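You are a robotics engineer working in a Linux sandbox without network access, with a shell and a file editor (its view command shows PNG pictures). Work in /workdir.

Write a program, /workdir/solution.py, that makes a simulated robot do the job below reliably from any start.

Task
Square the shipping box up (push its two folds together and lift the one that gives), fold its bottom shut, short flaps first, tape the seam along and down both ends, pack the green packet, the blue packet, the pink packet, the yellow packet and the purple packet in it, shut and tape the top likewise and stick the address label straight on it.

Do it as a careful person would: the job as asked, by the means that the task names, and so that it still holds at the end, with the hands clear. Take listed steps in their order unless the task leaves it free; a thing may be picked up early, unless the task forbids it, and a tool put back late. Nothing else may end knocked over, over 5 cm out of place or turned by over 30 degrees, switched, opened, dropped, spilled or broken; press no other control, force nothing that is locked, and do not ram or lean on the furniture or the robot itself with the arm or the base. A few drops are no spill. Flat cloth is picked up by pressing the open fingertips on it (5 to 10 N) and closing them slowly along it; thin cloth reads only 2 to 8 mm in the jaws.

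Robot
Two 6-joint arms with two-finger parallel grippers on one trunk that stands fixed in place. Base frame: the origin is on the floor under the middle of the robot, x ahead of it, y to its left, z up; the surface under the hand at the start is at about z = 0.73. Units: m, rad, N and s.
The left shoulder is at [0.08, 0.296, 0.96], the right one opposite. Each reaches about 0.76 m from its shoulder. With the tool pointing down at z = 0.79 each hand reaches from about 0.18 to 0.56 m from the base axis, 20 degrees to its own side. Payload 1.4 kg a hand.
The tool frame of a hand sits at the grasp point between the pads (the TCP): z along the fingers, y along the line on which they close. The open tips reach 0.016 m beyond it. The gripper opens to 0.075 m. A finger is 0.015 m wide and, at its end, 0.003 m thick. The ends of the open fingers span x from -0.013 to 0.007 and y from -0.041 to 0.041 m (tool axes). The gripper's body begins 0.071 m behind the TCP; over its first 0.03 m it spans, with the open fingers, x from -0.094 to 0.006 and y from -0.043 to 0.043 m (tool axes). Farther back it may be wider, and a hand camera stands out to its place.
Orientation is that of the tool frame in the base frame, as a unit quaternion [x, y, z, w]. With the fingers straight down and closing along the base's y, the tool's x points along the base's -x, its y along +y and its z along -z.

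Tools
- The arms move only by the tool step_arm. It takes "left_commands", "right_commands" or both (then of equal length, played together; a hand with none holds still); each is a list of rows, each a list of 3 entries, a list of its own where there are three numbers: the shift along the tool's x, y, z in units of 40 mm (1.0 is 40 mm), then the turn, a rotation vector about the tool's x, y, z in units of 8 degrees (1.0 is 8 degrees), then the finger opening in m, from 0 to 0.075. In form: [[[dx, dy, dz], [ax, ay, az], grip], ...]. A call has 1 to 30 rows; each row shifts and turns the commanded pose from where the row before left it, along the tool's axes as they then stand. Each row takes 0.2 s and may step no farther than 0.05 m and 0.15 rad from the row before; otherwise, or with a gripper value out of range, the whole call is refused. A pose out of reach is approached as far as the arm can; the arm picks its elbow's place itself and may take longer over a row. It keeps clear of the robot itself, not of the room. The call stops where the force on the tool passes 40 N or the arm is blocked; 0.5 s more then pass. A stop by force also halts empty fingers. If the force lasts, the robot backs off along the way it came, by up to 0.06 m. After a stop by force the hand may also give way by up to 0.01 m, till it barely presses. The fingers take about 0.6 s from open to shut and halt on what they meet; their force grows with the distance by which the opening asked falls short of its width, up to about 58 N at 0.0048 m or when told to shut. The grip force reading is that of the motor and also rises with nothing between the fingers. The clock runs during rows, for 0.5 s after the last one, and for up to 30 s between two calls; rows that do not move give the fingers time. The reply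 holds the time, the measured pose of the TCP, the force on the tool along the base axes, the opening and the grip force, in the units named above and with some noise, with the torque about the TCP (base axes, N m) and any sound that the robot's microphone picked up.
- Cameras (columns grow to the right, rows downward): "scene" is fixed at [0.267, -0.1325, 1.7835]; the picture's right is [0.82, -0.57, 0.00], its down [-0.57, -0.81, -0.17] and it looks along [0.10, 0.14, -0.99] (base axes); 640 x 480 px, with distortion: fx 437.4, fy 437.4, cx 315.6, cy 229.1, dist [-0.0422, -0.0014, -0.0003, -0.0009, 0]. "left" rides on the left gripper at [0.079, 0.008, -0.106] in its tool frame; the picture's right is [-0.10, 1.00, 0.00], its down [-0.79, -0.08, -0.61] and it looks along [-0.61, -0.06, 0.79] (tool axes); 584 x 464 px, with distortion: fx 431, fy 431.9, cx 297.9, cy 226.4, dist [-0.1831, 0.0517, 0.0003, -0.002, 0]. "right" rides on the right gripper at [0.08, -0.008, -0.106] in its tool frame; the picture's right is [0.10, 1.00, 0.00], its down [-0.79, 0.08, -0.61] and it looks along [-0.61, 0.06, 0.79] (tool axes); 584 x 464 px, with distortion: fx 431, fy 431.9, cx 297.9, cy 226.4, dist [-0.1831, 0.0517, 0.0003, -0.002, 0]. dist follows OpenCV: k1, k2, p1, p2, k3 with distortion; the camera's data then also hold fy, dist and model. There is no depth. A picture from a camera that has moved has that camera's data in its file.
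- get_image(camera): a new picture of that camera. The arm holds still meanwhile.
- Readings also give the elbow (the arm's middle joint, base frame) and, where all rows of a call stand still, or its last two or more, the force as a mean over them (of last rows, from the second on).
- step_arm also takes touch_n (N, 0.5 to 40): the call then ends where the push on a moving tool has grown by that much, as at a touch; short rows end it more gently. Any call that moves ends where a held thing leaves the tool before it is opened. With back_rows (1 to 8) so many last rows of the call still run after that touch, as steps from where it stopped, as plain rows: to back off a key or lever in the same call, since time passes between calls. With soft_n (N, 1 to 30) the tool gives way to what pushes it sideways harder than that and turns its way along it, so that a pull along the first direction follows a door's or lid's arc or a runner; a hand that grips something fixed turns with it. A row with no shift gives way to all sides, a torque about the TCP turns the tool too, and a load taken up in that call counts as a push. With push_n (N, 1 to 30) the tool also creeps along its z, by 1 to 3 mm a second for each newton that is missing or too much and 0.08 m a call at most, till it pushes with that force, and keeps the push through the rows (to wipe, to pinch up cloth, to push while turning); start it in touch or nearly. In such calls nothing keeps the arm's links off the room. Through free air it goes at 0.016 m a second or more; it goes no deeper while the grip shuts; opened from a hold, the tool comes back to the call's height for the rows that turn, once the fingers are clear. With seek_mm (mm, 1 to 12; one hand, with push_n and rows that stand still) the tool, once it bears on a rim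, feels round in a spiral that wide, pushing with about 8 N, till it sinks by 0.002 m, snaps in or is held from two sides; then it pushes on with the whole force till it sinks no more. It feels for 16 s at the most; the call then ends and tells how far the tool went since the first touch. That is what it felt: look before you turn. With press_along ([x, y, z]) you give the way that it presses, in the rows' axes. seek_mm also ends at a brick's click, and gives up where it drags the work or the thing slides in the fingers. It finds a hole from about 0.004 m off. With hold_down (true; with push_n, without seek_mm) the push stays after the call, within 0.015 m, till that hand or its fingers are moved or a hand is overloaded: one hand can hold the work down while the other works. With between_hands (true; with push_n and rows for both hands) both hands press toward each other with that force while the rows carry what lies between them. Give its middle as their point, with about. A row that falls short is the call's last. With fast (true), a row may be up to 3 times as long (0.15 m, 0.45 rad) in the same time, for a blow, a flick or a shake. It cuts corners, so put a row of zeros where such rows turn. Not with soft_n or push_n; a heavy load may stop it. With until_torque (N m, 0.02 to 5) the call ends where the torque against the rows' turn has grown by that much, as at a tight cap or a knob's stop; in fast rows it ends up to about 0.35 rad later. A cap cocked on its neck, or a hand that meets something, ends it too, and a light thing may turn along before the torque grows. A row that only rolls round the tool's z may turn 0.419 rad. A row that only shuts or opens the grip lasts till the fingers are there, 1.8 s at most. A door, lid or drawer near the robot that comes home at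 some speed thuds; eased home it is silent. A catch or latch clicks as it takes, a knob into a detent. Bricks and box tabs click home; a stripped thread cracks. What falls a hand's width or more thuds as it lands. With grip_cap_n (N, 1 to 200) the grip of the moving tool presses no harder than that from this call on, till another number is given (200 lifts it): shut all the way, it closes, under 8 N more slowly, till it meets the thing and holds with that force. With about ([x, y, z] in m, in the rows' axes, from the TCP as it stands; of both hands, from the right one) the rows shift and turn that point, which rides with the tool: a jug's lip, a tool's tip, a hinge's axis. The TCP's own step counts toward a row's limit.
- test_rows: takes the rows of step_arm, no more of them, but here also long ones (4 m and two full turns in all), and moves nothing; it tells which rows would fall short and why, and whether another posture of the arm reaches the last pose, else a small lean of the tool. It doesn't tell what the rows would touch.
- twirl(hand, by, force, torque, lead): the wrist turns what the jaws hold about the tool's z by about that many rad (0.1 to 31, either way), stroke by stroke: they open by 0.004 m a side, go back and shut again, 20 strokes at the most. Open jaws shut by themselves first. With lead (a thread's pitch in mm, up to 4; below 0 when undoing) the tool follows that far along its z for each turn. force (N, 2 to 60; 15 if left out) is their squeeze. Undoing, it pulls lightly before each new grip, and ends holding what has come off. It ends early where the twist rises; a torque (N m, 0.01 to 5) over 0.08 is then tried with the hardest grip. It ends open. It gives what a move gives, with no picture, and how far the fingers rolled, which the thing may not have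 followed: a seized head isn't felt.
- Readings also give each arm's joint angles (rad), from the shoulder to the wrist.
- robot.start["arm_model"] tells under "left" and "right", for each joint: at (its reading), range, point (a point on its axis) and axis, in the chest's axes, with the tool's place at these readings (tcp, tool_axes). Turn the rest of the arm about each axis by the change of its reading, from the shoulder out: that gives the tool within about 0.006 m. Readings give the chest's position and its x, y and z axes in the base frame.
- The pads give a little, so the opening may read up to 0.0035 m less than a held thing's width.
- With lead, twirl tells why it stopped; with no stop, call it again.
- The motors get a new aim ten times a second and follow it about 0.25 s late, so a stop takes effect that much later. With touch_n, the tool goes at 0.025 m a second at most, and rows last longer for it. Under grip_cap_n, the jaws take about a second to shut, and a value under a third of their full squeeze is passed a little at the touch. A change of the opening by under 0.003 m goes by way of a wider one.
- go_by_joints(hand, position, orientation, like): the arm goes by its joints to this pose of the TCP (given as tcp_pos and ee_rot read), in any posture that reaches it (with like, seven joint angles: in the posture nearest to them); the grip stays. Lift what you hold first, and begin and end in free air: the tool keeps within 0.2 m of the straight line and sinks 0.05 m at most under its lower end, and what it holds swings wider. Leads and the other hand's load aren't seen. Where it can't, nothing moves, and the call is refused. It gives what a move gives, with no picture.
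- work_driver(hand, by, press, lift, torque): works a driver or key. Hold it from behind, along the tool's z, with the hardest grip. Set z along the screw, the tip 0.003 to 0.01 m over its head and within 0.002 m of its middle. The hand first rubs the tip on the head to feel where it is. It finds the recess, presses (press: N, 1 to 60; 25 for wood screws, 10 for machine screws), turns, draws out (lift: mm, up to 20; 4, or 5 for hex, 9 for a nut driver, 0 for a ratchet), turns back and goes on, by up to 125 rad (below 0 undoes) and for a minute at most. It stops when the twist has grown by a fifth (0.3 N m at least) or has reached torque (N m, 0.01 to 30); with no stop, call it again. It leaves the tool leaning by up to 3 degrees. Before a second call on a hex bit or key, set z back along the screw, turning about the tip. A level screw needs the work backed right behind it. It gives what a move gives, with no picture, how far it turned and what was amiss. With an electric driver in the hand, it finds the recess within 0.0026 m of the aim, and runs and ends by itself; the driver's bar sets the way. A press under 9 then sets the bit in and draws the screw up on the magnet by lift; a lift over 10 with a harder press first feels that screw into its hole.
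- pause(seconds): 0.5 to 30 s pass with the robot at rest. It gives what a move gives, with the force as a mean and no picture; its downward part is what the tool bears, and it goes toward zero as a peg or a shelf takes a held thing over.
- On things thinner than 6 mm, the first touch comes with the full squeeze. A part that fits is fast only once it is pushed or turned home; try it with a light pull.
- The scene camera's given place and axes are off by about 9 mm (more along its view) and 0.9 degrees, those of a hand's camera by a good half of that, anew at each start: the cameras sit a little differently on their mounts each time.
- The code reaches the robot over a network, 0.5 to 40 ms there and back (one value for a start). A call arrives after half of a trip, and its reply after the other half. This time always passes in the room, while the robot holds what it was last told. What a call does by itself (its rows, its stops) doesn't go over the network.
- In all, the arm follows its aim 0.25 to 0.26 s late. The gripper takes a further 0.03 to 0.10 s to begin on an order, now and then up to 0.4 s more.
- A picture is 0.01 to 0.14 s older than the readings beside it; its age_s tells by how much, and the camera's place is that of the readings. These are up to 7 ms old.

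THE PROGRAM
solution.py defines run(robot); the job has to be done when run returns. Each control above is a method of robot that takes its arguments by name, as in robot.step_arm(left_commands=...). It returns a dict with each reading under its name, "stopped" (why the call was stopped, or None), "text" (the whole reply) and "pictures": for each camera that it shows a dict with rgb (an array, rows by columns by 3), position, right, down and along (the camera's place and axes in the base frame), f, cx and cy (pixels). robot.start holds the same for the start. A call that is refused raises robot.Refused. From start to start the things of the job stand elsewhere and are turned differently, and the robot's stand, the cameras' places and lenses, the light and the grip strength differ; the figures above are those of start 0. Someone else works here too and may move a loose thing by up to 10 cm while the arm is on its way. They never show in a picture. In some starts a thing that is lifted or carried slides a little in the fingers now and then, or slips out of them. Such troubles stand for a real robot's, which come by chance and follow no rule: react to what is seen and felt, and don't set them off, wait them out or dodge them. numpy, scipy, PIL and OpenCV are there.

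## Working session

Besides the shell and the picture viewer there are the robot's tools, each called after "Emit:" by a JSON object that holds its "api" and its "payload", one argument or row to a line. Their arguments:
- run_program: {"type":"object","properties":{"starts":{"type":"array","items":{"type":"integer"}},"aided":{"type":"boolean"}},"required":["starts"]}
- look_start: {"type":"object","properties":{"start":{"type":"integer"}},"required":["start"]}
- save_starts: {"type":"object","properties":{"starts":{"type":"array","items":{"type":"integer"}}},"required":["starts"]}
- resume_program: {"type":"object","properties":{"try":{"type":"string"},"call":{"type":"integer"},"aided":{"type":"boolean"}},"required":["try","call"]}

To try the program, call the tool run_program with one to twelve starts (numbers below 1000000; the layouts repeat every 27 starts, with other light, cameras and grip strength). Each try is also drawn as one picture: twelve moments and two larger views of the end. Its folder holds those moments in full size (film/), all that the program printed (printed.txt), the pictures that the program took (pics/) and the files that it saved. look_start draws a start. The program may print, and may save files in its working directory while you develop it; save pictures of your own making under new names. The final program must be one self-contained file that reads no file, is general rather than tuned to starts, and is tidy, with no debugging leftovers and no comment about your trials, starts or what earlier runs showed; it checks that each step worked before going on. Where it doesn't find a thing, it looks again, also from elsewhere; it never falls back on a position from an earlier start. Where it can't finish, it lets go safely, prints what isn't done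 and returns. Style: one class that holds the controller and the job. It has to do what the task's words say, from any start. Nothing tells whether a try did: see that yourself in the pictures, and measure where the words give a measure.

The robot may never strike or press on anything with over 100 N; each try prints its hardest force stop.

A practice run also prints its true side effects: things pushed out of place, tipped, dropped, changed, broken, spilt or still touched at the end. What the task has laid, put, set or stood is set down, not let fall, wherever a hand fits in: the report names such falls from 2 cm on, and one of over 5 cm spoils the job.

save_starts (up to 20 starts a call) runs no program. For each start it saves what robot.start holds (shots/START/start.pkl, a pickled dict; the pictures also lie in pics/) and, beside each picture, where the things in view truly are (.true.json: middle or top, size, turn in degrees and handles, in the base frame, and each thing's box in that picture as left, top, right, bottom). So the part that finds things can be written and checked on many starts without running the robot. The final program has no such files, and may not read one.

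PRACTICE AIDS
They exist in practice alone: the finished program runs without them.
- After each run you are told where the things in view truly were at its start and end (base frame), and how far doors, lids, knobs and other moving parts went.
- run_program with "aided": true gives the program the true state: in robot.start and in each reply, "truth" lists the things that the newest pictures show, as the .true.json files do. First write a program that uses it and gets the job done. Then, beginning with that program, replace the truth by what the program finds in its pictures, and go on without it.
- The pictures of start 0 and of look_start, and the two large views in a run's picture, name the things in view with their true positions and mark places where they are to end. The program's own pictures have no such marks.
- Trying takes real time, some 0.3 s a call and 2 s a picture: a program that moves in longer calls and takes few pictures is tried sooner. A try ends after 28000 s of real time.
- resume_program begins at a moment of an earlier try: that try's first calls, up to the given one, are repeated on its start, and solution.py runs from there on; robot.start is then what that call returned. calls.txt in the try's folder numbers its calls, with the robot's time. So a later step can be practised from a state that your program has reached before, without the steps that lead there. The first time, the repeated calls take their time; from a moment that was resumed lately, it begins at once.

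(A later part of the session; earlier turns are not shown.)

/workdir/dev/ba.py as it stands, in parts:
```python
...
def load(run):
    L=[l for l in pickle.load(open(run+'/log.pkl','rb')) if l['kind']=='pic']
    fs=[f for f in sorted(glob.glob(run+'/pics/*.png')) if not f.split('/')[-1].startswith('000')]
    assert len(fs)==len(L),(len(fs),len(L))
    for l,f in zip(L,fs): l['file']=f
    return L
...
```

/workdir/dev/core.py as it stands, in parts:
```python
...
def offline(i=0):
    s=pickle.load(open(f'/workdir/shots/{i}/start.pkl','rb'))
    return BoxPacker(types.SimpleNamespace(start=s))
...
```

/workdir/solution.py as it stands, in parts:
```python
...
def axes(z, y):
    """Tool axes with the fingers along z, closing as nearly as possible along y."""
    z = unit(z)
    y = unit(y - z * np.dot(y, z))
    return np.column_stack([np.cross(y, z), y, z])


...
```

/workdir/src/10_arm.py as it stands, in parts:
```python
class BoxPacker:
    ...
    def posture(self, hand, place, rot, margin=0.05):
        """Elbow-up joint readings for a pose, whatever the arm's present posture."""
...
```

```bash
cd /workdir && ls src dev runs && wc -l src/*.py
```

```text
dev:
ba.py
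ba2.py
cal.pkl
core.py
e1.py
e2.py
e_cal.py
fitk.py
harness.py
kin.py
lib.py
mk.py
mk.sh
mkcal.py
mont.py
t_anchor.py
t_cal.py
t_fit2.py
t_fric.py
t_poses.py
views16.pkl
views2.pkl
views7.pkl
views9.pkl

runs:
003_start2
004_start9
005_start16
005_start3
005_start9
006_start16
006_start2
006_start7
006_start9

src:
00_head.py
10_arm.py
20_move.py
30_calib.py
   56 src/00_head.py
  111 src/10_arm.py
   92 src/20_move.py
  187 src/30_calib.py
  446 total
```

```bash
cd /workdir && cat src/00_head.py src/10_arm.py src/20_move.py
```

```text
"""Square up, tape, pack, close and label a shipping box with two soft six-joint arms."""
import cv2
import numpy as np
from scipy.spatial.transform import Rotation

HANDS = ("left", "right")
SIDE = {"left": 1.0, "right": -1.0}
JOINTS = [0, 1, 3, 4, 5, 6]
X, Y, Z = np.eye(3)
OPEN = 0.075
TABLE = 0.73
FRICTION = np.array([0.005, 0.012, 0.0125, 0.009, 0.008, 0.007])  # rad by which a joint trails its aim

# Postures (joint readings, the same for both arms): out of the way, and a tour that shows every joint's offset.
PARK = np.array([-0.45, -0.5, 1.9, 1.1, 1.57, 0.0])
TOUR = np.array([[0.0, -0.5, 1.9, 1.2, 1.5, -1.7], [0.7, -0.1, 2.4, 0.1, 2.2, -1.7], [0.9, 0.7, 1.2, 1.1, 2.3, -1.8],
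                 [0.7, 0.7, 1.1, 0.9, 1.4, -1.3], [-0.1, 0.7, 1.4, 1.2, 0.8, -0.1], [0.4, 0.0, 2.3, 0.0, 0.8, 1.8],
                 [-0.1, 0.5, 1.4, 1.4, 0.8, 1.8], [0.9, 0.5, 1.1, 1.3, 1.8, 1.6], [0.3, 0.0, 1.7, 1.3, 1.5, 0.3]])


def unit(v):
    v = np.asarray(v, float)
    return v / np.linalg.norm(v)


def turn(vector):
    """Rotation matrix of a rotation vector."""
    return cv2.Rodrigues(np.asarray(vector, float))[0]


def about(axis, degrees):
    return turn(unit(axis) * np.radians(degrees))


def turn_of(matrix):
    """Rotation vector of a rotation matrix."""
    return Rotation.from_matrix(matrix).as_rotvec()


def axes(z, y):
    """Tool axes with the fingers along z, closing as nearly as possible along y."""
    z = unit(z)
    y = unit(y - z * np.dot(y, z))
    return np.column_stack([np.cross(y, z), y, z])


def skew(v):
    out = np.zeros(v.shape[:-1] + (3, 3))
    out[..., 2, 1], out[..., 0, 2], out[..., 1, 0] = v[..., 0], v[..., 1], v[..., 2]
    return out - np.swapaxes(out, -1, -2)


def cross(a, b):
    return a[..., [1, 2, 0]] * b[..., [2, 0, 1]] - a[..., [2, 0, 1]] * b[..., [1, 2, 0]]


class BoxPacker:
    """Controller and job. Poses are true poses in the base frame, joint vectors are as the motors read them."""

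    def __init__(self, robot):
        self.robot = robot
        self.state = robot.start
        self.chain, self.offset, self.mount, self.lens = {}, {}, {}, {}
        self.aim, self.goal, self.lead, self.grip = {}, {}, {}, {}
        self.load = {hand: None for hand in HANDS}
        chest = np.array(self.state["chest position"])
        for hand in HANDS:
            model = self.state["arm_model"][hand]
            axis = np.array(model["axis"])[JOINTS]
            self.chain[hand] = dict(
                at=np.array(model["at"])[JOINTS], range=np.array(model["range"])[JOINTS],
                point=np.array(model["point"])[JOINTS] + chest, axis=axis / np.linalg.norm(axis, axis=1)[:, None],
                tcp=np.array(model["tcp"]) + chest,
                tool=Rotation.from_matrix(np.array(model["tool_axes"]).T).as_matrix())
            self.offset[hand] = np.zeros(6)
            self.aim[hand] = self.chain[hand]["at"].copy()
            self.goal[hand] = self.aim[hand].copy()
            self.lead[hand] = np.zeros(6)
            self.grip[hand] = OPEN
        for name, picture in self.state["pictures"].items():
            place = np.array(picture["position"])
            rot = Rotation.from_matrix(np.column_stack([picture[k] for k in ("right", "down", "along")])).as_matrix()
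            if name in HANDS:
                chain = self.chain[name]
                place, rot = chain["tool"].T @ (place - chain["tcp"]), chain["tool"].T @ rot
            self.mount[name] = (place, rot)
            self.lens[name] = (np.array([[picture["f"], 0, picture["cx"]], [0, picture["fy"], picture["cy"]], [0, 0, 1]]),
                               np.array(picture["dist"], float))

    # ---------------------------------------------------------------- kinematics

    def forward(self, hand, q):
        """TCP, tool axes, and a point and the direction of each joint's axis."""
        chain = self.chain[hand]
        rot, shift = np.eye(3), np.zeros(3)
        points, spins = np.empty((6, 3)), np.empty((6, 3))
        for i in range(6):
            points[i], spins[i] = rot @ chain["point"][i] + shift, rot @ chain["axis"][i]
            step = turn(spins[i] * (q[i] - chain["at"][i]))
            rot, shift = step @ rot, step @ (shift - points[i]) + points[i]
        return rot @ chain["tcp"] + shift, rot @ chain["tool"], points, spins

    def sag(self, hand, q):
        """How far the links lie from the motors' readings under their own weight and the load."""
        tcp, rot, points, spins = self.forward(hand, q)
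        centres = np.vstack([(points[1:5] + points[2:6]) / 2, tcp + rot @ [-0.035, 0, -0.095]])
        masses = np.array([1.3, 0.9, 0.45, 0.35, 0.75])
        if self.load[hand]:
            mass, centre = self.load[hand]
            centres[4] = (centres[4] * masses[4] + (tcp + rot @ centre) * mass) / (masses[4] + mass)
            masses[4] += mass
        torque = np.zeros(6)
        for i in range(1, 6):
            lever = masses[i - 1:] @ (centres[i - 1:] - points[i])
            torque[i] = 9.81 * (spins[i, 1] * lever[0] - spins[i, 0] * lever[1])
        return np.radians(torque * [0, 0.04, 0.04, 0.25, 0.25, 0.25] + 0.15 * np.tanh(torque / 0.05))

    def true_joints(self, hand, q):
        return q + self.offset[hand] + self.sag(hand, q)

    def pose_at(self, hand, q):
        return self.forward(hand, self.true_joints(hand, q))[:2]

    def joints(self, hand):
        return np.array(self.state[hand + "_joint angles"])[JOINTS]

    def pose(self, hand):
        """Where the hand truly is."""
        return self.pose_at(hand, self.joints(hand))

    def target(self, hand):
        """Where the hand was last sent."""
        return self.pose_at(hand, self.goal[hand])

    def solve(self, hand, place, rot, seed, margin=0.05):
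        """Joint readings that put the hand at a pose, near the seed; None if it is out of reach."""
        low, high = self.chain[hand]["range"].T
        weight = np.array([1, 1, 1, 0.25, 0.25, 0.25])
        q = np.array(seed, float)
        for i in range(40):
            if i % 4 == 0:
                bias = self.true_joints(hand, q) - q
            tcp, tool, points, spins = self.forward(hand, q + bias)
            error = np.r_[place - tcp, turn_of(rot @ tool.T)] * weight
            if np.linalg.norm(error) < 1e-4:
                return q
            jac = np.vstack([cross(spins, tcp - points).T, spins.T]) * weight[:, None]
            step = jac.T @ np.linalg.solve(jac @ jac.T + 2e-5 * np.eye(6), error)
            moved = np.clip(q + step * min(1.0, 0.4 / np.abs(step).max()), low + margin, high - margin)
            if np.abs(moved - q).max() < 1e-5:
                break
            q = moved
        return None

    def posture(self, hand, place, rot, margin=0.05):
        """Elbow-up joint readings for a pose, whatever the arm's present posture."""
        chain = self.chain[hand]
        wrist = place + rot @ [-0.044, 0, -0.165] - chain["point"][0]
        seed = np.array([-SIDE[hand] * np.arctan2(wrist[1], wrist[0]), 0.3, 1.7, 0.0, np.pi / 2, 0.0])
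        tool, _, spins = self.forward(hand, seed)[1:]
        seed[3] = np.clip(np.arctan2(np.cross(tool[:, 2], rot[:, 2]) @ spins[3], tool[:, 2] @ rot[:, 2]), -1.4, 1.4)
        tool, _, spins = self.forward(hand, seed)[1:]
        seed[4] += np.clip(np.arctan2(np.cross(tool[:, 2], rot[:, 2]) @ spins[4], tool[:, 2] @ rot[:, 2]), -1.4, 1.4)
        tool, _, spins = self.forward(hand, seed)[1:]
        seed[5] = np.clip(np.arctan2(np.cross(tool[:, 0], rot[:, 0]) @ spins[5], tool[:, 0] @ rot[:, 0]), -2.0, 2.0)
        return self.solve(hand, place, rot, seed, margin)

    # ---------------------------------------------------------------- motion

    def send(self, tracks, **options):
        """Play joint tracks (hand -> list of (joints, opening), a row each). False if the robot stopped early."""
        count = max(len(track) for track in tracks.values())
        for first in range(0, count, 30):
            commands = {}
            for hand, track in tracks.items():
                place, rot = self.forward(hand, self.aim[hand])[:2]
                rows = []
                for i in range(first, min(count, first + 30)):
                    q, self.grip[hand] = track[min(i, len(track) - 1)]
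                    bound = np.maximum(FRICTION, np.abs(self.lead[hand]) - np.abs(q - self.goal[hand]))
                    self.lead[hand] = np.clip(self.lead[hand] + 4 * (q - self.goal[hand]), -bound, bound)
                    self.goal[hand], self.aim[hand] = q, q + self.lead[hand]
                    new_place, new_rot = self.forward(hand, self.aim[hand])[:2]
                    rows.append([(rot.T @ (new_place - place) / 0.04).tolist(),
                                 (np.degrees(turn_of(rot.T @ new_rot)) / 8).tolist(), float(self.grip[hand])])
                    place, rot = new_place, new_rot
                commands[hand + "_commands"] = rows
            self.state = self.robot.step_arm(**commands, **options)
            if self.state["stopped"] or "out of reach" in self.state["text"]:
                for hand in tracks:
                    self.goal[hand], self.aim[hand], self.lead[hand] = self.joints(hand), self.joints(hand), np.zeros(6)
                return False
        return True

    @staticmethod
    def rows_between(a, b, speed):
        """How many rows it takes from one pose to another."""
        return max(np.linalg.norm(b[0] - a[0]) / min(0.034, speed * 0.2),
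                   np.linalg.norm(turn_of(a[1].T @ b[1])) / min(0.095, speed * 0.8))

    def swing(self, speed=0.2, **goals):
        """Go to joint readings on straight lines in joint space."""
        count = 1
        for hand, q in goals.items():
            poses = [self.forward(hand, self.goal[hand] + (q - self.goal[hand]) * s) for s in np.linspace(0, 1, 9)]
            count = max(count, int(np.ceil(8 * max(self.rows_between(a, b, speed) for a, b in zip(poses, poses[1:])))))
        return self.send({hand: [(self.goal[hand] + (q - self.goal[hand]) * (i + 1) / count, self.grip[hand])
                                 for i in range(count)] for hand, q in goals.items()})

    def plan(self, routes, speed=0.1, seeds=None):
        """Joint tracks along straight lines through waypoints (place, axes[, opening]); None if out of reach."""
        q = {hand: (seeds or self.goal)[hand] for hand in routes}
        here = {hand: (*self.pose_at(hand, q[hand]), self.grip[hand]) for hand in routes}
        tracks = {hand: [] for hand in routes}
        for k in range(max(len(route) for route in routes.values())):
            there = {hand: (tuple(route[min(k, len(route) - 1)]) + here[hand][2:])[:3] for hand, route in routes.items()}
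            count = max(1, int(np.ceil(max(self.rows_between(here[hand], there[hand], speed) for hand in routes))))
            for hand in routes:
                (place, rot, _), (end, end_rot, opening) = here[hand], there[hand]
                twist = turn_of(rot.T @ end_rot)
                for s in np.arange(1, count + 1) / count:
                    step = self.solve(hand, place + (end - place) * s, rot @ turn(twist * s), q[hand])
                    if step is None or np.abs(step - q[hand]).max() > 0.45:
                        return None
                    q[hand] = step
                    tracks[hand].append((step, opening))
            here = there
        return tracks

    def move(self, speed=0.1, wait=0, options=None, **routes):
        """Move one hand or both through a waypoint or a list of them."""
        tracks = self.plan({hand: route if isinstance(route, list) else [route] for hand, route in routes.items()}, speed)
        if tracks is None:
            raise RuntimeError("a pose is out of reach")
        return self.send({hand: track + track[-1:] * wait for hand, track in tracks.items()}, **(options or {}))

    def settle(self, *hands, tolerance=0.0015):
        """Work the joints through their friction till the hands are where they were sent."""
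        for _ in range(3):
            off = [hand for hand in hands if np.linalg.norm(self.pose(hand)[0] - self.target(hand)[0]) > tolerance]
            if not off:
                return
            for hand in off:
                error, lead = self.goal[hand] - self.joints(hand), self.lead[hand]
                push = np.where(error * lead > 0, lead + np.clip(error, -0.008, 0.008), np.sign(error) * FRICTION)
                self.lead[hand] = np.where(np.abs(error) > 0.0015, push, lead)
            self.send({hand: [(self.goal[hand], self.grip[hand])] for hand in off})

    def fingers(self, wait=3, options=None, **openings):
        return self.send({hand: [(self.goal[hand], opening)] * wait for hand, opening in openings.items()}, **(options or {}))

    def reach(self, speed=0.2, **poses):
        """Swing to poses in free air."""
        goals = {hand: self.posture(hand, *pose[:2]) for hand, pose in poses.items()}
        if any(q is None for q in goals.values()):
            raise RuntimeError("a pose is out of reach")
        self.grip.update({hand: pose[2] for hand, pose in poses.items() if len(pose) > 2})
        return self.swing(speed, **goals)
```

```bash
cd /workdir && cat src/30_calib.py dev/harness.py dev/mk.py dev/e2.py dev/core.py
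```

```text
    # ---------------------------------------------------------------- cameras

    def camera_pose(self, name, q=None):
        place, rot = self.mount[name]
        if name == "scene":
            return place, rot
        tcp, tool = self.pose_at(name, self.joints(name) if q is None else q)
        return tcp + tool @ place, tool @ rot

    def look(self, name):
        """A new picture, with the calibrated place of its camera."""
        place, rot = self.camera_pose(name)
        return dict(name=name, rgb=np.ascontiguousarray(self.robot.get_image(camera=name)["pictures"][name]["rgb"]),
                    place=place, rot=rot, q=None if name == "scene" else self.joints(name))

    def project(self, view, points):
        """Pixels of points; those behind the camera or far outside its lens come out negative."""
        matrix, (k1, k2, p1, p2, _) = self.lens[view["name"]]
        local = (points - view["place"]) @ view["rot"]
        depth = np.maximum(local[..., 2], 1e-3)
        x, y = local[..., 0] / depth, local[..., 1] / depth
        r2 = x * x + y * y
        gain = 1 + k1 * r2 + k2 * r2 * r2
        u = (x * gain + 2 * p1 * x * y + p2 * (r2 + 2 * x * x)) * matrix[0, 0] + matrix[0, 2]
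        v = (y * gain + 2 * p2 * x * y + p1 * (r2 + 2 * y * y)) * matrix[1, 1] + matrix[1, 2]
        return np.where((r2 < 1.5)[..., None], np.stack([u, v], -1), -99.0)

    def undistort(self, view, pixels):
        matrix, dist = self.lens[view["name"]]
        pixels = np.asarray(pixels, float).reshape(-1, 1, 2)
        return cv2.undistortPointsIter(pixels, matrix, dist, None, None, (3, 30, 1e-6))[:, 0]

    def rays(self, view, pixels):
        flat = self.undistort(view, pixels)
        rays = np.c_[flat, np.ones(len(flat))] @ view["rot"].T
        return rays / np.linalg.norm(rays, axis=1)[:, None]

    def on_plane(self, view, pixels, height):
        rays = self.rays(view, pixels)
        return view["place"] + rays * ((height - view["place"][2]) / rays[:, 2:])

    def clear_of_gripper(self, view):
        """Mask of the pixels that the open gripper does not cover."""
        mask = np.full(view["rgb"].shape[:2], 255, np.uint8)
        if view["name"] in HANDS:
            place, rot = self.mount[view["name"]]
            own = dict(name=view["name"], place=place, rot=rot)
            hulls = [[(x, s * y, z) for x, y, z in ((0.012, 0.033, 0.02), (0.012, 0.048, 0.02), (-0.02, 0.033, 0.02),
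                                                   (0.012, 0.062, -0.06), (-0.07, 0.033, -0.07), (0.012, 0.033, -0.07),
                                                   (-0.07, 0.09, -0.07))] for s in (1, -1)]
            for hull in hulls:
                pixels = self.project(own, np.array(hull))
                cv2.fillConvexPoly(mask, cv2.convexHull(pixels[pixels[:, 1] > 0].astype(np.int32)), 0)
            mask[int(0.77 * len(mask)):] = 0
        return mask

    # ---------------------------------------------------------------- calibration

    def find_tracks(self, views):
        """Features seen in three or more views: rows of (view, point, x, y) and a first guess of the points."""
        sift, matcher = cv2.SIFT_create(1500, contrastThreshold=0.012, enable_precise_upscale=True), cv2.BFMatcher()
        found = []
        for view in views:
            grey = cv2.cvtColor(view["rgb"], cv2.COLOR_RGB2GRAY)
            keys, codes = sift.detectAndCompute(grey, self.clear_of_gripper(view))
            found.append((self.undistort(view, [key.pt for key in keys]), np.sqrt(codes / codes.sum(1)[:, None])))
        parent = {}

        def root(node):
            while parent.setdefault(node, node) != node:
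                node = parent[node]
            return node

        for i, (flat_i, codes_i) in enumerate(found):
            for k, (flat_k, codes_k) in enumerate(found[:i]):
                pairs = np.array([(a.queryIdx, a.trainIdx) for a, b in matcher.knnMatch(codes_i, codes_k, k=2)
                                  if a.distance < 0.75 * b.distance])
                if len(pairs) < 10:
                    continue
                good = cv2.findEssentialMat(flat_i[pairs[:, 0]], flat_k[pairs[:, 1]], np.eye(3), cv2.RANSAC, 0.999, 0.0025)[1]
                if good is not None and good.sum() >= 10:
                    for a, b in pairs[good[:, 0] > 0]:
                        parent[root((i, a))] = root((k, b))
        groups = {}
        for node in list(parent):
            groups.setdefault(root(node), []).append(node)
        rows, points = [], []
        for group in groups.values():
            if len(group) < 3 or len({i for i, _ in group}) < len(group):
                continue
            rays = np.array([unit(views[i]["rot"] @ np.r_[found[i][0][a], 1]) for i, a in group])
            eyes = np.array([views[i]["place"] for i, _ in group])
            across = np.eye(3) - rays[:, :, None] * rays[:, None]
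            if np.linalg.eigvalsh(across.sum(0))[0] < 0.03:
                continue
            point = np.linalg.solve(across.sum(0), np.einsum("nij,nj->i", across, eyes))
            agree = np.sum((point - eyes) * rays, 1) / np.linalg.norm(point - eyes, axis=1)
            if 0.65 < point[2] < 1.15 and agree.min() > np.cos(0.14):
                rows += [(i, len(points), *found[i][0][a]) for i, a in group]
                points.append(point)
        return np.array(rows), np.array(points)

    def adjust(self, views, rows, points):
        """Bundle adjustment for the joints' offsets and the cameras' mounts. Returns good features per view."""
        count = len(views)
        cam, pt, seen = rows[:, 0].astype(int), rows[:, 1].astype(int), rows[:, 2:]
        places, rots = np.array([v["place"] for v in views]), np.array([v["rot"] for v in views])
        given = dict(self.mount)
        slot = {"left": 6 * count, "right": 6 * count + 12, "scene": 6 * count + 24}
        arm_spread = np.r_[np.radians([1.5, 0.7, 0.7, 2.5, 2.5, 3.0]), 0.004, 0.004, 0.007, np.radians([0.35] * 3)]
        spread = np.r_[arm_spread, arm_spread, [0.01] * 3, np.radians([0.8] * 3)]
        unknown = np.zeros(30)
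        for i in range(30):
            arm = points[pt] - places[cam]
            local = np.einsum("nji,nj->ni", rots[cam], arm)
            error = (local[:, :2] / local[:, 2:] - seen) * 430
            lens = np.zeros((len(local), 2, 3))
            lens[:, 0, 0] = lens[:, 1, 1] = 430 / local[:, 2]
            lens[:, :, 2] = -430 * local[:, :2] / local[:, 2:] ** 2
            by_point = lens @ rots[cam].transpose(0, 2, 1)
            by_cam = np.concatenate([-by_point, by_point @ skew(arm)], 2)
            size = np.linalg.norm(error, axis=1)
            scale = max(0.5, 20 * 0.78 ** i)
            weight = (1 / (1 + (size / scale) ** 2) / scale ** 2)[:, None, None]
            normal, slope = np.zeros((6 * count + 30, 6 * count + 30)), np.zeros(6 * count + 30)
            point_normal, point_slope = np.tile(np.eye(3) * 100, (len(points), 1, 1)), np.zeros((len(points), 3))
            np.add.at(point_normal, pt, weight * by_point.transpose(0, 2, 1) @ by_point)
            np.add.at(point_slope, pt, np.einsum("nij,ni->nj", by_point * weight, error))
            link = np.zeros((count + 5, len(points), 6, 3))
            link[cam, pt] = weight * by_cam.transpose(0, 2, 1) @ by_point
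            for k, view in enumerate(views):
                name, own = view["name"], slice(6 * k, 6 * k + 6)
                jac = (by_cam * np.sqrt(weight))[cam == k].reshape(-1, 6)
                normal[own, own] += jac.T @ jac
                slope[own] += jac.T @ (error * np.sqrt(weight[:, 0]))[cam == k].ravel()
                place, rot = self.camera_pose(name, view["q"])
                jac = np.zeros((6, len(slope)))
                jac[:, own] = np.eye(6)
                if name == "scene":
                    jac[:, slot[name]:] = -np.eye(6)
                    trust = np.full(6, 1e4)
                else:
                    _, tool, pivots, spins = self.forward(name, self.true_joints(name, view["q"]))
                    jac[:, slot[name]:slot[name] + 6] = -np.vstack([cross(spins, place - pivots).T, spins.T])
                    jac[:, slot[name] + 6:slot[name] + 12] = -np.kron(np.eye(2), tool)
                    trust = 1 / np.r_[[0.0007] * 3, np.radians([0.12] * 3)]
                jac *= trust[:, None]
                normal += jac.T @ jac
                slope += jac.T @ (np.r_[places[k] - place, turn_of(rots[k] @ rot.T)] * trust)
            normal[-30:, -30:] += np.diag(spread ** -2.0)
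            slope[-30:] += unknown / spread ** 2
            inverse = np.linalg.inv(point_normal)
            reduced = (link @ inverse).transpose(0, 2, 1, 3).reshape(len(slope), -1)
            link = link.transpose(0, 2, 1, 3).reshape(len(slope), -1)
            step = -np.linalg.solve(normal - reduced @ link.T, slope - reduced @ point_slope.ravel())
            points = points - np.einsum("nij,nj->ni", inverse, point_slope + (link.T @ step).reshape(-1, 3))
            moves = step[:-30].reshape(-1, 6)
            places, rots = places + moves[:, :3], Rotation.from_rotvec(moves[:, 3:]).as_matrix() @ rots
            unknown += step[-30:]
            self.offset = {"left": unknown[:6].copy(), "right": unknown[12:18].copy()}
            for name, change in (("left", unknown[6:12]), ("right", unknown[18:24]), ("scene", unknown[24:])):
                self.mount[name] = (given[name][0] + change[:3], turn(change[3:]) @ given[name][1])
        for view, place, rot in zip(views, places, rots):
            view["place"], view["rot"] = place, rot
        return np.bincount(cam[size < 1.5], minlength=count)

    def calibrate(self):
        """Look at the table from many postures and work out where the hands and the cameras truly are."""
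        self.swing(left=PARK, right=PARK)
        views = [self.look("scene")]
        for hand in HANDS:
            for q in TOUR - np.eye(6)[0] * (0.3 if hand == "left" else 0.0):
                self.swing(**{hand: q})
                views.append(self.look(hand))
            self.swing(**{hand: PARK})
        self.adjust(views, *self.find_tracks(views))
        return views

    def shift_frame(self, rot, shift, views=()):
        """Restate the arms, the scene camera and the views in a frame moved by rot and shift."""
        for chain in self.chain.values():
            chain.update(point=chain["point"] @ rot.T + shift, axis=chain["axis"] @ rot.T,
                         tcp=rot @ chain["tcp"] + shift, tool=rot @ chain["tool"])
        self.mount["scene"] = (rot @ self.mount["scene"][0] + shift, rot @ self.mount["scene"][1])
        for view in views:
            view["place"], view["rot"] = rot @ view["place"] + shift, rot @ view["rot"]


# ======================= development harness =======================
import pickle, time, base64, zlib, traceback, copy
np.set_printoptions(precision=4,suppress=True,linewidth=200)
class Spy:
    def __init__(s,robot,dev): s.r=robot; s.start=robot.start; s.Refused=robot.Refused; s.dev=dev
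    def __getattr__(s,name):
        def call(**kw):
            r=getattr(s.r,name)(**kw); s.dev.heard(name,kw,r); return r
        return call
class Dev(BoxPacker):
    SKIP=('robot','state','records','out','T')
    def __init__(s,robot,saved=None):
        s.records=[]; s.out=open('log.txt','w'); s.T={}; s.calls=0; s.tag=''
        if saved and 'calls' in saved:
            s.robot=Spy(robot,s); s.state=robot.start if 'left_tcp_pos' in robot.start else saved['state']
            s.__dict__.update({k:v for k,v in saved.items() if k not in s.SKIP})
        else:
            BoxPacker.__init__(s,Spy(robot,s))
            if saved: s.__dict__.update(saved)
        s.see(robot.start)
    def see(s,r):
        for t in r.get('truth') or []: s.T[t['name'].replace('shipping box ','')]=dict(t,call=s.calls)
    def say(s,*a):
        print('#%d'%s.calls,*a,file=s.out,flush=True)
    def heard(s,name,kw,r):
        s.calls+=1; s.see(r)
        s.records.append(dict(n=s.calls,name=name,kw=kw,aim=copy.deepcopy(s.aim),goal=copy.deepcopy(s.goal),load=dict(s.load),reply={k:v for k,v in r.items() if k!='pictures'}))
        if 'left_tcp_pos' in r and name!='test_rows':
            s.state=r; o='%.1f'%r['clock']
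            for h in HANDS:
                if h+'_commands' in kw or kw.get('hand')==h:
                    p,R=s.pose(h); g,G=s.target(h)
                    o+=' |%s %s e%s %.1fd F%s g%.1f/%.0f'%(h[0],p.round(3),((p-g)*1000).round(1),np.degrees(np.linalg.norm(turn_of(R@G.T))),np.round(r[h+'_ft_force']).astype(int),r[h+'_finger_gap']*1000,r[h+'_finger_force'])
            extra=[l for l in r['text'].split('\n') if not l.startswith(('clock','left_','right_','chest','left joints','right joints'))]
            s.say(o,r['stopped'] or '',' '.join(extra))
    def look(s,name):
        v=BoxPacker.look(s,name)
        cv2.imwrite('v%04d_%s.png'%(s.calls,name),v['rgb'][:,:,::-1])
        s.records[-1]['view']={k:x for k,x in v.items() if k!='rgb'}; v['n']=s.calls
        return v
    def tell(s,*cams):
        for c in cams or ('scene',): s.look(c)
        b=s.T.get('shipping box')
        if b: s.say('BOX',b['centre'],'yaw',b['yaw'],'tilt',b['tilt'],'' if b['call']==s.calls else 'OLD',' '.join('%s=%.0f'%(k.replace(' bottom flap','B').replace(' top flap','T').replace(' wall','W'),t['now']) for k,t in sorted(s.T.items()) if 'now' in t and t['call']>s.calls-3))
    def mark(s,name):
        d={k:v for k,v in s.__dict__.items() if k not in s.SKIP}; d['state']={k:v for k,v in s.state.items() if k!='pictures'}
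        pickle.dump(d,open('ck_%s.pkl'%name,'wb')); s.say('MARK',name)
def run(robot):
    saved=None
    if SAVED:
        saved=pickle.loads(zlib.decompress(base64.b64decode(SAVED)))
        if 'calls' not in saved: saved=saved.get(tuple(np.round(robot.start['pictures']['scene']['position'],3)))
    d=Dev(robot,saved)
    try: main(d)
    except Exception: print(traceback.format_exc()[-900:]); d.say(traceback.format_exc())
    finally:
        d.mark('end'); pickle.dump(d.records,open('rec.pkl','wb'))
#!/usr/bin/env python3
"""mk.py exp.py [checkpoint.pkl | cal]"""
import sys,glob,pickle,base64,zlib
src=''.join(open(f).read() for f in sorted(glob.glob('/workdir/src/*.py')))
saved=''
if len(sys.argv)>2:
    f='/workdir/dev/cal.pkl' if sys.argv[2]=='cal' else sys.argv[2]
    raw=open(f,'rb').read(); saved=base64.b64encode(zlib.compress(raw)).decode()
    d=pickle.loads(raw)
    if 'calls' in d: print('resume at call',d['calls'])
open('/workdir/solution.py','w').write(src+open('/workdir/dev/harness.py').read()+open(sys.argv[1]).read()+'\nSAVED=%r\n'%saved)
compile(open('/workdir/solution.py').read(),'s','exec')
def main(d):
    d.swing(left=PARK,right=PARK); d.tell()
    b=d.T['shipping box']; c=np.array(b['centre']); ey=about(Z,b['yaw']+90)@Y; ex=np.cross(ey,Z)
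    c[2]=TABLE
    # look at the right gripper with the left camera
    d.reach(right=(np.array([0.45,0.0,0.86]),axes(-Z,Y),0.04),left=(np.array([0.45,0.22,0.88]),axes([0,-0.5,-1],X)))
    d.look('left')
    d.reach(right=(np.array([0.45,0.0,0.86]),axes(-Z,-X),0.04)); d.look('left')
    RL=axes(-Z*np.cos(.6)-ey*np.sin(.6),ey); RR=axes(-Z,ex)
    pl=lambda y,z:c+ey*y+Z*z-RL[:,2]*0.016
    pr=lambda y,z:c+ey*y+Z*z-RR[:,2]*0.016-RR[:,0]*0.007
    d.reach(left=(pl(0.135,0.08),RL,0.0),right=(pr(-0.30,0.1),RR,0.05))
    d.move(left=(pl(0.135,0.02),RL),right=(pr(-0.298,0.02),RR)); d.settle(*HANDS); d.look('left');d.look('right')
    d.move(0.04,left=(pl(0.135,-0.001),RL),right=(pr(-0.298,0.001),RR)); d.tell()
    d.move(0.02,left=(pl(0.123,-0.001),RL),right=(pr(-0.284,0.001),RR)); d.tell('scene','right')
    arc=lambda a:(pr(-0.12-0.17*np.cos(np.radians(a))+0.006,0.17*np.sin(np.radians(a))-0.005),RR)
    for rng in ((4,7,10),(15,20,30),(40,50,60),(70,80,90)):
        d.move(0.04,right=[arc(a) for a in rng]); d.tell('scene','right')
    d.mark('sq')
    for a in (80,70,60,45):
        d.move(0.04,right=arc(a)); d.tell()
import glob,sys,pickle,json,types
import numpy as np
np.set_printoptions(precision=4,suppress=True,linewidth=200)
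exec(compile(''.join(open(f).read() for f in sorted(glob.glob('/workdir/src/*.py'))),'solution','exec'))
def offline(i=0):
    s=pickle.load(open(f'/workdir/shots/{i}/start.pkl','rb'))
    return BoxPacker(types.SimpleNamespace(start=s))
def truth(i):
    T={}
    for c in ['scene','left','right']:
        for t in json.load(open(f'/workdir/shots/{i}/pics/000_{c}.true.json'))['things']: T[t['name'].replace('shipping box ','')]=t
    return T
def imread(f): return cv2.imread(f)[:,:,::-1].copy()
def imwrite(f,a): cv2.imwrite(f,np.ascontiguousarray(a[:,:,::-1]) if a.ndim==3 else a)
def draw(b,view,img,pts,col=(0,255,0),s=1,closed=False,n=10):
    pts=np.array(pts,float)
    if closed: pts=np.vstack([pts,pts[:1]])
    for a,c in zip(pts,pts[1:]):
        px=b.project(view,a+(c-a)*np.linspace(0,1,n)[:,None])
        for u,v in zip(px,px[1:]):
            if u[0]>-90 and v[0]>-90: cv2.line(img,tuple(np.round(((u+.5)*s-.5)*16).astype(int)),tuple(np.round(((v+.5)*s-.5)*16).astype(int)),col,1,cv2.LINE_AA,4)
def ortho(b,view,z,x0=0.15,x1=0.8,y0=-0.3,y1=0.6,res=0.001):
    xs=np.arange(x1,x0,-res);ys=np.arange(y1,y0,-res)
    px=b.project(view,np.stack([*np.meshgrid(xs,ys,indexing='ij'),np.full((len(xs),len(ys)),z)],-1)).astype('f')
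    return cv2.remap(view['rgb'],px[...,0],px[...,1],cv2.INTER_CUBIC)
```

Emit:
{"api": "run_program", "payload": {
  "starts": [9],
  "aided": true
}}

```text
start 9: the program ran to its end; ended at 3 s after 2 calls; force stops 0; side effects: none; picture: runs/007_start9/film.png
truly, at the start (base frame, m): shipping box middle [0.415, 0.185, 0.732], turned -90.0 degrees; green packet middle [0.61, 0.27, 0.746], turned -87.0 degrees; shipping box inside top [0.37, 0.185, 0.818], turned -90.0 degrees; blue packet middle [0.61, 0.15, 0.745], turned -92.0 degrees; pink packet middle [0.654, 0.033, 0.742], turned -7.0 degrees; yellow packet middle [0.651, -0.132, 0.744], turned -78.0 degrees; purple packet middle [0.391, -0.2, 0.742], turned 75.0 degrees; address label middle [0.48, -0.2, 0.805], turned -90.0 degrees; shipping box back bottom flap middle [0.321, 0.015, 0.742], turned to 0.0 degrees (shut 90.0, open 0.0); shipping box back wall middle [0.415, 0.015, 0.742], turned to 178.0 degrees (shut 90.0, open 0.0); shipping box left bottom flap middle [0.325, 0.22, 0.739], turned to 0.0 degrees (shut 90.0, open 0.0); shipping box back top flap middle [0.509, 0.015, 0.742], turned to 0.0 degrees (shut 90.0, open 0.0); label feeder middle [0.506, -0.2, 0.767], turned -90.0 degrees; shipping box front bottom flap middle [0.321, 0.185, 0.732], turned to 0.0 degrees (shut 90.0, open 0.0); shipping box left wall middle [0.415, 0.22, 0.739], turned to 2.0 degrees (shut 90.0, open 0.0); shipping box left top flap middle [0.505, 0.22, 0.739], turned to 0.0 degrees (shut 90.0, open 0.0)
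truly, at the end (base frame, m): shipping box middle [0.415, 0.185, 0.732], turned -90.0 degrees; green packet middle [0.61, 0.27, 0.746], turned -87.0 degrees; shipping box inside top [0.37, 0.185, 0.818], turned -90.0 degrees; blue packet middle [0.61, 0.15, 0.745], turned -92.0 degrees; pink packet middle [0.654, 0.033, 0.742], turned -7.0 degrees; yellow packet middle [0.651, -0.132, 0.744], turned -78.0 degrees; purple packet middle [0.391, -0.2, 0.742], turned 75.0 degrees; address label middle [0.48, -0.2, 0.805], turned -90.0 degrees; shipping box left bottom flap middle [0.325, 0.22, 0.739], turned to 0.0 degrees (shut 90.0, open 0.0); red tape gun middle [0.474, 0.409, 0.759], turned 10.0 degrees; shipping box front bottom flap middle [0.321, 0.185, 0.732], turned to 0.0 degrees (shut 90.0, open 0.0); shipping box left wall middle [0.415, 0.22, 0.739], turned to 2.0 degrees (shut 90.0, open 0.0); label feeder middle [0.506, -0.2, 0.767], turned -90.0 degrees; shipping box left top flap middle [0.505, 0.22, 0.739], turned to 0.0 degrees (shut 90.0, open 0.0)
truly, parts that move: shipping box back bottom flap turns from 90 (shut) to 0 (open) degrees: 0 at the start, 0 to 0 on the way, 0 at the end; shipping box back wall turns from 90 (shut) to 0 (open) degrees: 178 at the start, 178 to 178 on the way, 178 at the end; shipping box left bottom flap turns from 90 (shut) to 0 (open) degrees: 0 at the start, 0 to 0 on the way, 0 at the end; shipping box back top flap turns from 90 (shut) to 0 (open) degrees: 0 at the start, 0 to 0 on the way, 0 at the end; shipping box front bottom flap turns from 90 (shut) to 0 (open) degrees: 0 at the start, 0 to 0 on the way, 0 at the end; shipping box left wall turns from 90 (shut) to 0 (open) degrees: 2 at the start, 2 to 2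 on the way, 2 at the end; shipping box left top flap turns from 90 (shut) to 0 (open) degrees: 0 at the start, 0 to 0 on the way, 0 at the end
Traceback (most recent call last):
  File "solution.py", line 501, in run
    try: main(d)
         ~~~~^^^
  File "solution.py", line 510, in main
    d.reach(right=(np.array([0.45,0.0,0.86]),axes(-Z,Y),0.04),left=(np.array([0.45,0.22,0.88]),axes([0,-0.5,-1],X)))
    ~~~~~~~^^^^^^^^^^^^^^^^^^^^^^^^^^^^^^^^^^^^^^^^^^^^^^^^^^^^^^^^^^^^^^^^^^^^^^^^^^^^^^^^^^^^^^^^^^^^^^^^^^^^^^^^^
  File "solution.py", line 256, in reach
    raise RuntimeError("a pose is out of reach")
RuntimeError: a pose is out of reach
```

```bash
cd /workdir && cat > dev/dry.py <<'E'
#!/usr/bin/env python3
"""dry.py start : run solution.py against an ideal fake robot (reach checks only)"""
import sys,os,pickle,json,types,tempfile
import numpy as np
st=int(sys.argv[1])
src=open('/workdir/solution.py').read(); G={}; exec(compile(src,'solution.py','exec'),G)
start=pickle.load(open(f'/workdir/shots/{st}/start.pkl','rb'))
T=[]
for c in ['scene','left','right']: T+=json.load(open(f'/workdir/shots/{st}/pics/000_{c}.true.json'))['things']
start['truth']=T
class Fake:
    Refused=Exception
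    def __init__(s): s.start=start; s.t=0
    def reply(s):
        d=G['DEV'][0]; r=dict(start); r.pop('truth'); r['text']=''; r['stopped']=None; r['clock']=s.t
        for h in ('left','right'):
            q=np.zeros(7); q[G['JOINTS']]=d.goal[h]; r[h+'_joint angles']=list(q); r[h+'_finger_gap']=max(d.grip[h],0.003)
        return r
    def step_arm(s,**k):
        for h in ('left','right'):
            for row in k.get(h+'_commands',[]):
                m=3 if k.get('fast') else 1
                assert np.linalg.norm(row[0])*0.04<=0.05*m and np.radians(np.linalg.norm(row[1])*8)<=0.15*m,('row too long',row)
        s.t+=0.5+0.2*max(len(k.get(h+'_commands',[])) for h in ('left','right')); return s.reply()
    def pause(s,seconds): s.t+=seconds; return s.reply()
    def get_image(s,camera): return dict(pictures={camera:start['pictures'][camera]},text='')
os.makedirs('/tmp/dry',exist_ok=True); os.chdir('/tmp/dry')
f=Fake(); G['DRY']=True; G['run'](f); print('dry: %.0f s, %d calls'%(f.t,G['DEV'][0].calls))
E
chmod +x dev/dry.py
python3 - <<'E'
s=open('/workdir/dev/harness.py').read()
s=s.replace("class Spy:","DEV=[]; DRY=False\nclass Spy:").replace("s.records=[]; s.out","DEV[:]=[s]; s.records=[]; s.out")
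open('/workdir/dev/harness.py','w').write(s)
s=open('/workdir/dev/e2.py').read()
s=s.replace("axes([0,-0.5,-1],X)","axes([0,-0.5,-1],Y)").replace("np.array([0.45,0.22,0.88])","np.array([0.42,0.2,0.86])")
open('/workdir/dev/e2.py','w').write(s)
E
dev/mk.py dev/e2.py cal && dev/dry.py 9
```

```text
Traceback (most recent call last):
  File "solution.py", line 502, in run
    try: main(d)
         ~~~~^^^
  File "solution.py", line 511, in main
    d.reach(right=(np.array([0.45,0.0,0.86]),axes(-Z,Y),0.04),left=(np.array([0.42,0.2,0.86]),axes([0,-0.5,-1],Y)))
    ~~~~~~~^^^^^^^^^^^^^^^^^^^^^^^^^^^^^^^^^^^^^^^^^^^^^^^^^^^^^^^^^^^^^^^^^^^^^^^^^^^^^^^^^^^^^^^^^^^^^^^^^^^^^^^^
  File "solution.py", line 256, in reach
    raise RuntimeError("a pose is out of reach")
RuntimeError: a pose is out of reach

dry: 3 s, 2 calls
```

```bash
cd /workdir && cat > /tmp/t.py <<'E'
exec(open('/workdir/dev/core.py').read())
b=offline(9)
print(b.chain['left']['range'],b.chain['right']['range'])
print(b.chain['right']['point'],b.chain['right']['axis'],b.chain['right']['tcp'],b.chain['right']['at'])
for h,p,R in [('right',[0.45,0,0.86],axes(-Z,Y)),('right',[0.42,0,0.86],axes(-Z,Y)),('right',[0.42,-0.1,0.86],axes(-Z,Y)),('right',[0.45,0,0.86],axes(-Z,X)),('right',[0.45,0,0.86],axes(-Z,-X)),('left',[0.42,0.2,0.86],axes([0,-0.5,-1],Y))]:
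    print(h,p,b.posture(h,np.array(p),R))
E
python3 /tmp/t.py
```

```text
[[-2.5831  3.0194]
 [-1.5359  2.0595]
 [ 0.0349  3.0543]
 [-1.5359  1.5359]
 [ 0.0349  3.1067]
 [-2.0595  2.0595]] [[-2.5831  3.0194]
 [-1.5359  2.0595]
 [ 0.0349  3.0543]
 [-1.5359  1.5359]
 [ 0.0349  3.1067]
 [-2.0595  2.0595]]
[[ 0.06   -0.3001  0.9191]
 [ 0.076  -0.2881  0.96  ]
 [ 0.1671 -0.2205  1.1984]
 [ 0.3693 -0.0701  1.1868]
 [ 0.4012 -0.0464  1.1129]
 [ 0.3698 -0.0701  1.0775]] [[ 0.      0.      1.    ]
 [-0.5966  0.8025  0.    ]
 [-0.5966  0.8025  0.    ]
 [-0.5966  0.8025  0.    ]
 [-0.8025 -0.5966 -0.0041]
 [ 0.0066 -0.002  -1.    ]] [ 0.3266 -0.0705  0.9462] [0.6393 0.444  1.413  1.2804 1.5764 0.6348]
right [0.45, 0, 0.86] None
right [0.42, 0, 0.86] [0.6389 1.0574 0.6841 1.3797 1.5689 0.6389]
right [0.42, -0.1, 0.86] [0.4599 0.7608 1.2338 1.1302 1.5693 0.4598]
right [0.45, 0, 0.86] None
right [0.45, 0, 0.86] None
left [0.42, 0.2, 0.86] [0.0632 0.5917 1.5926 0.9087 1.1044 0.0722]
```

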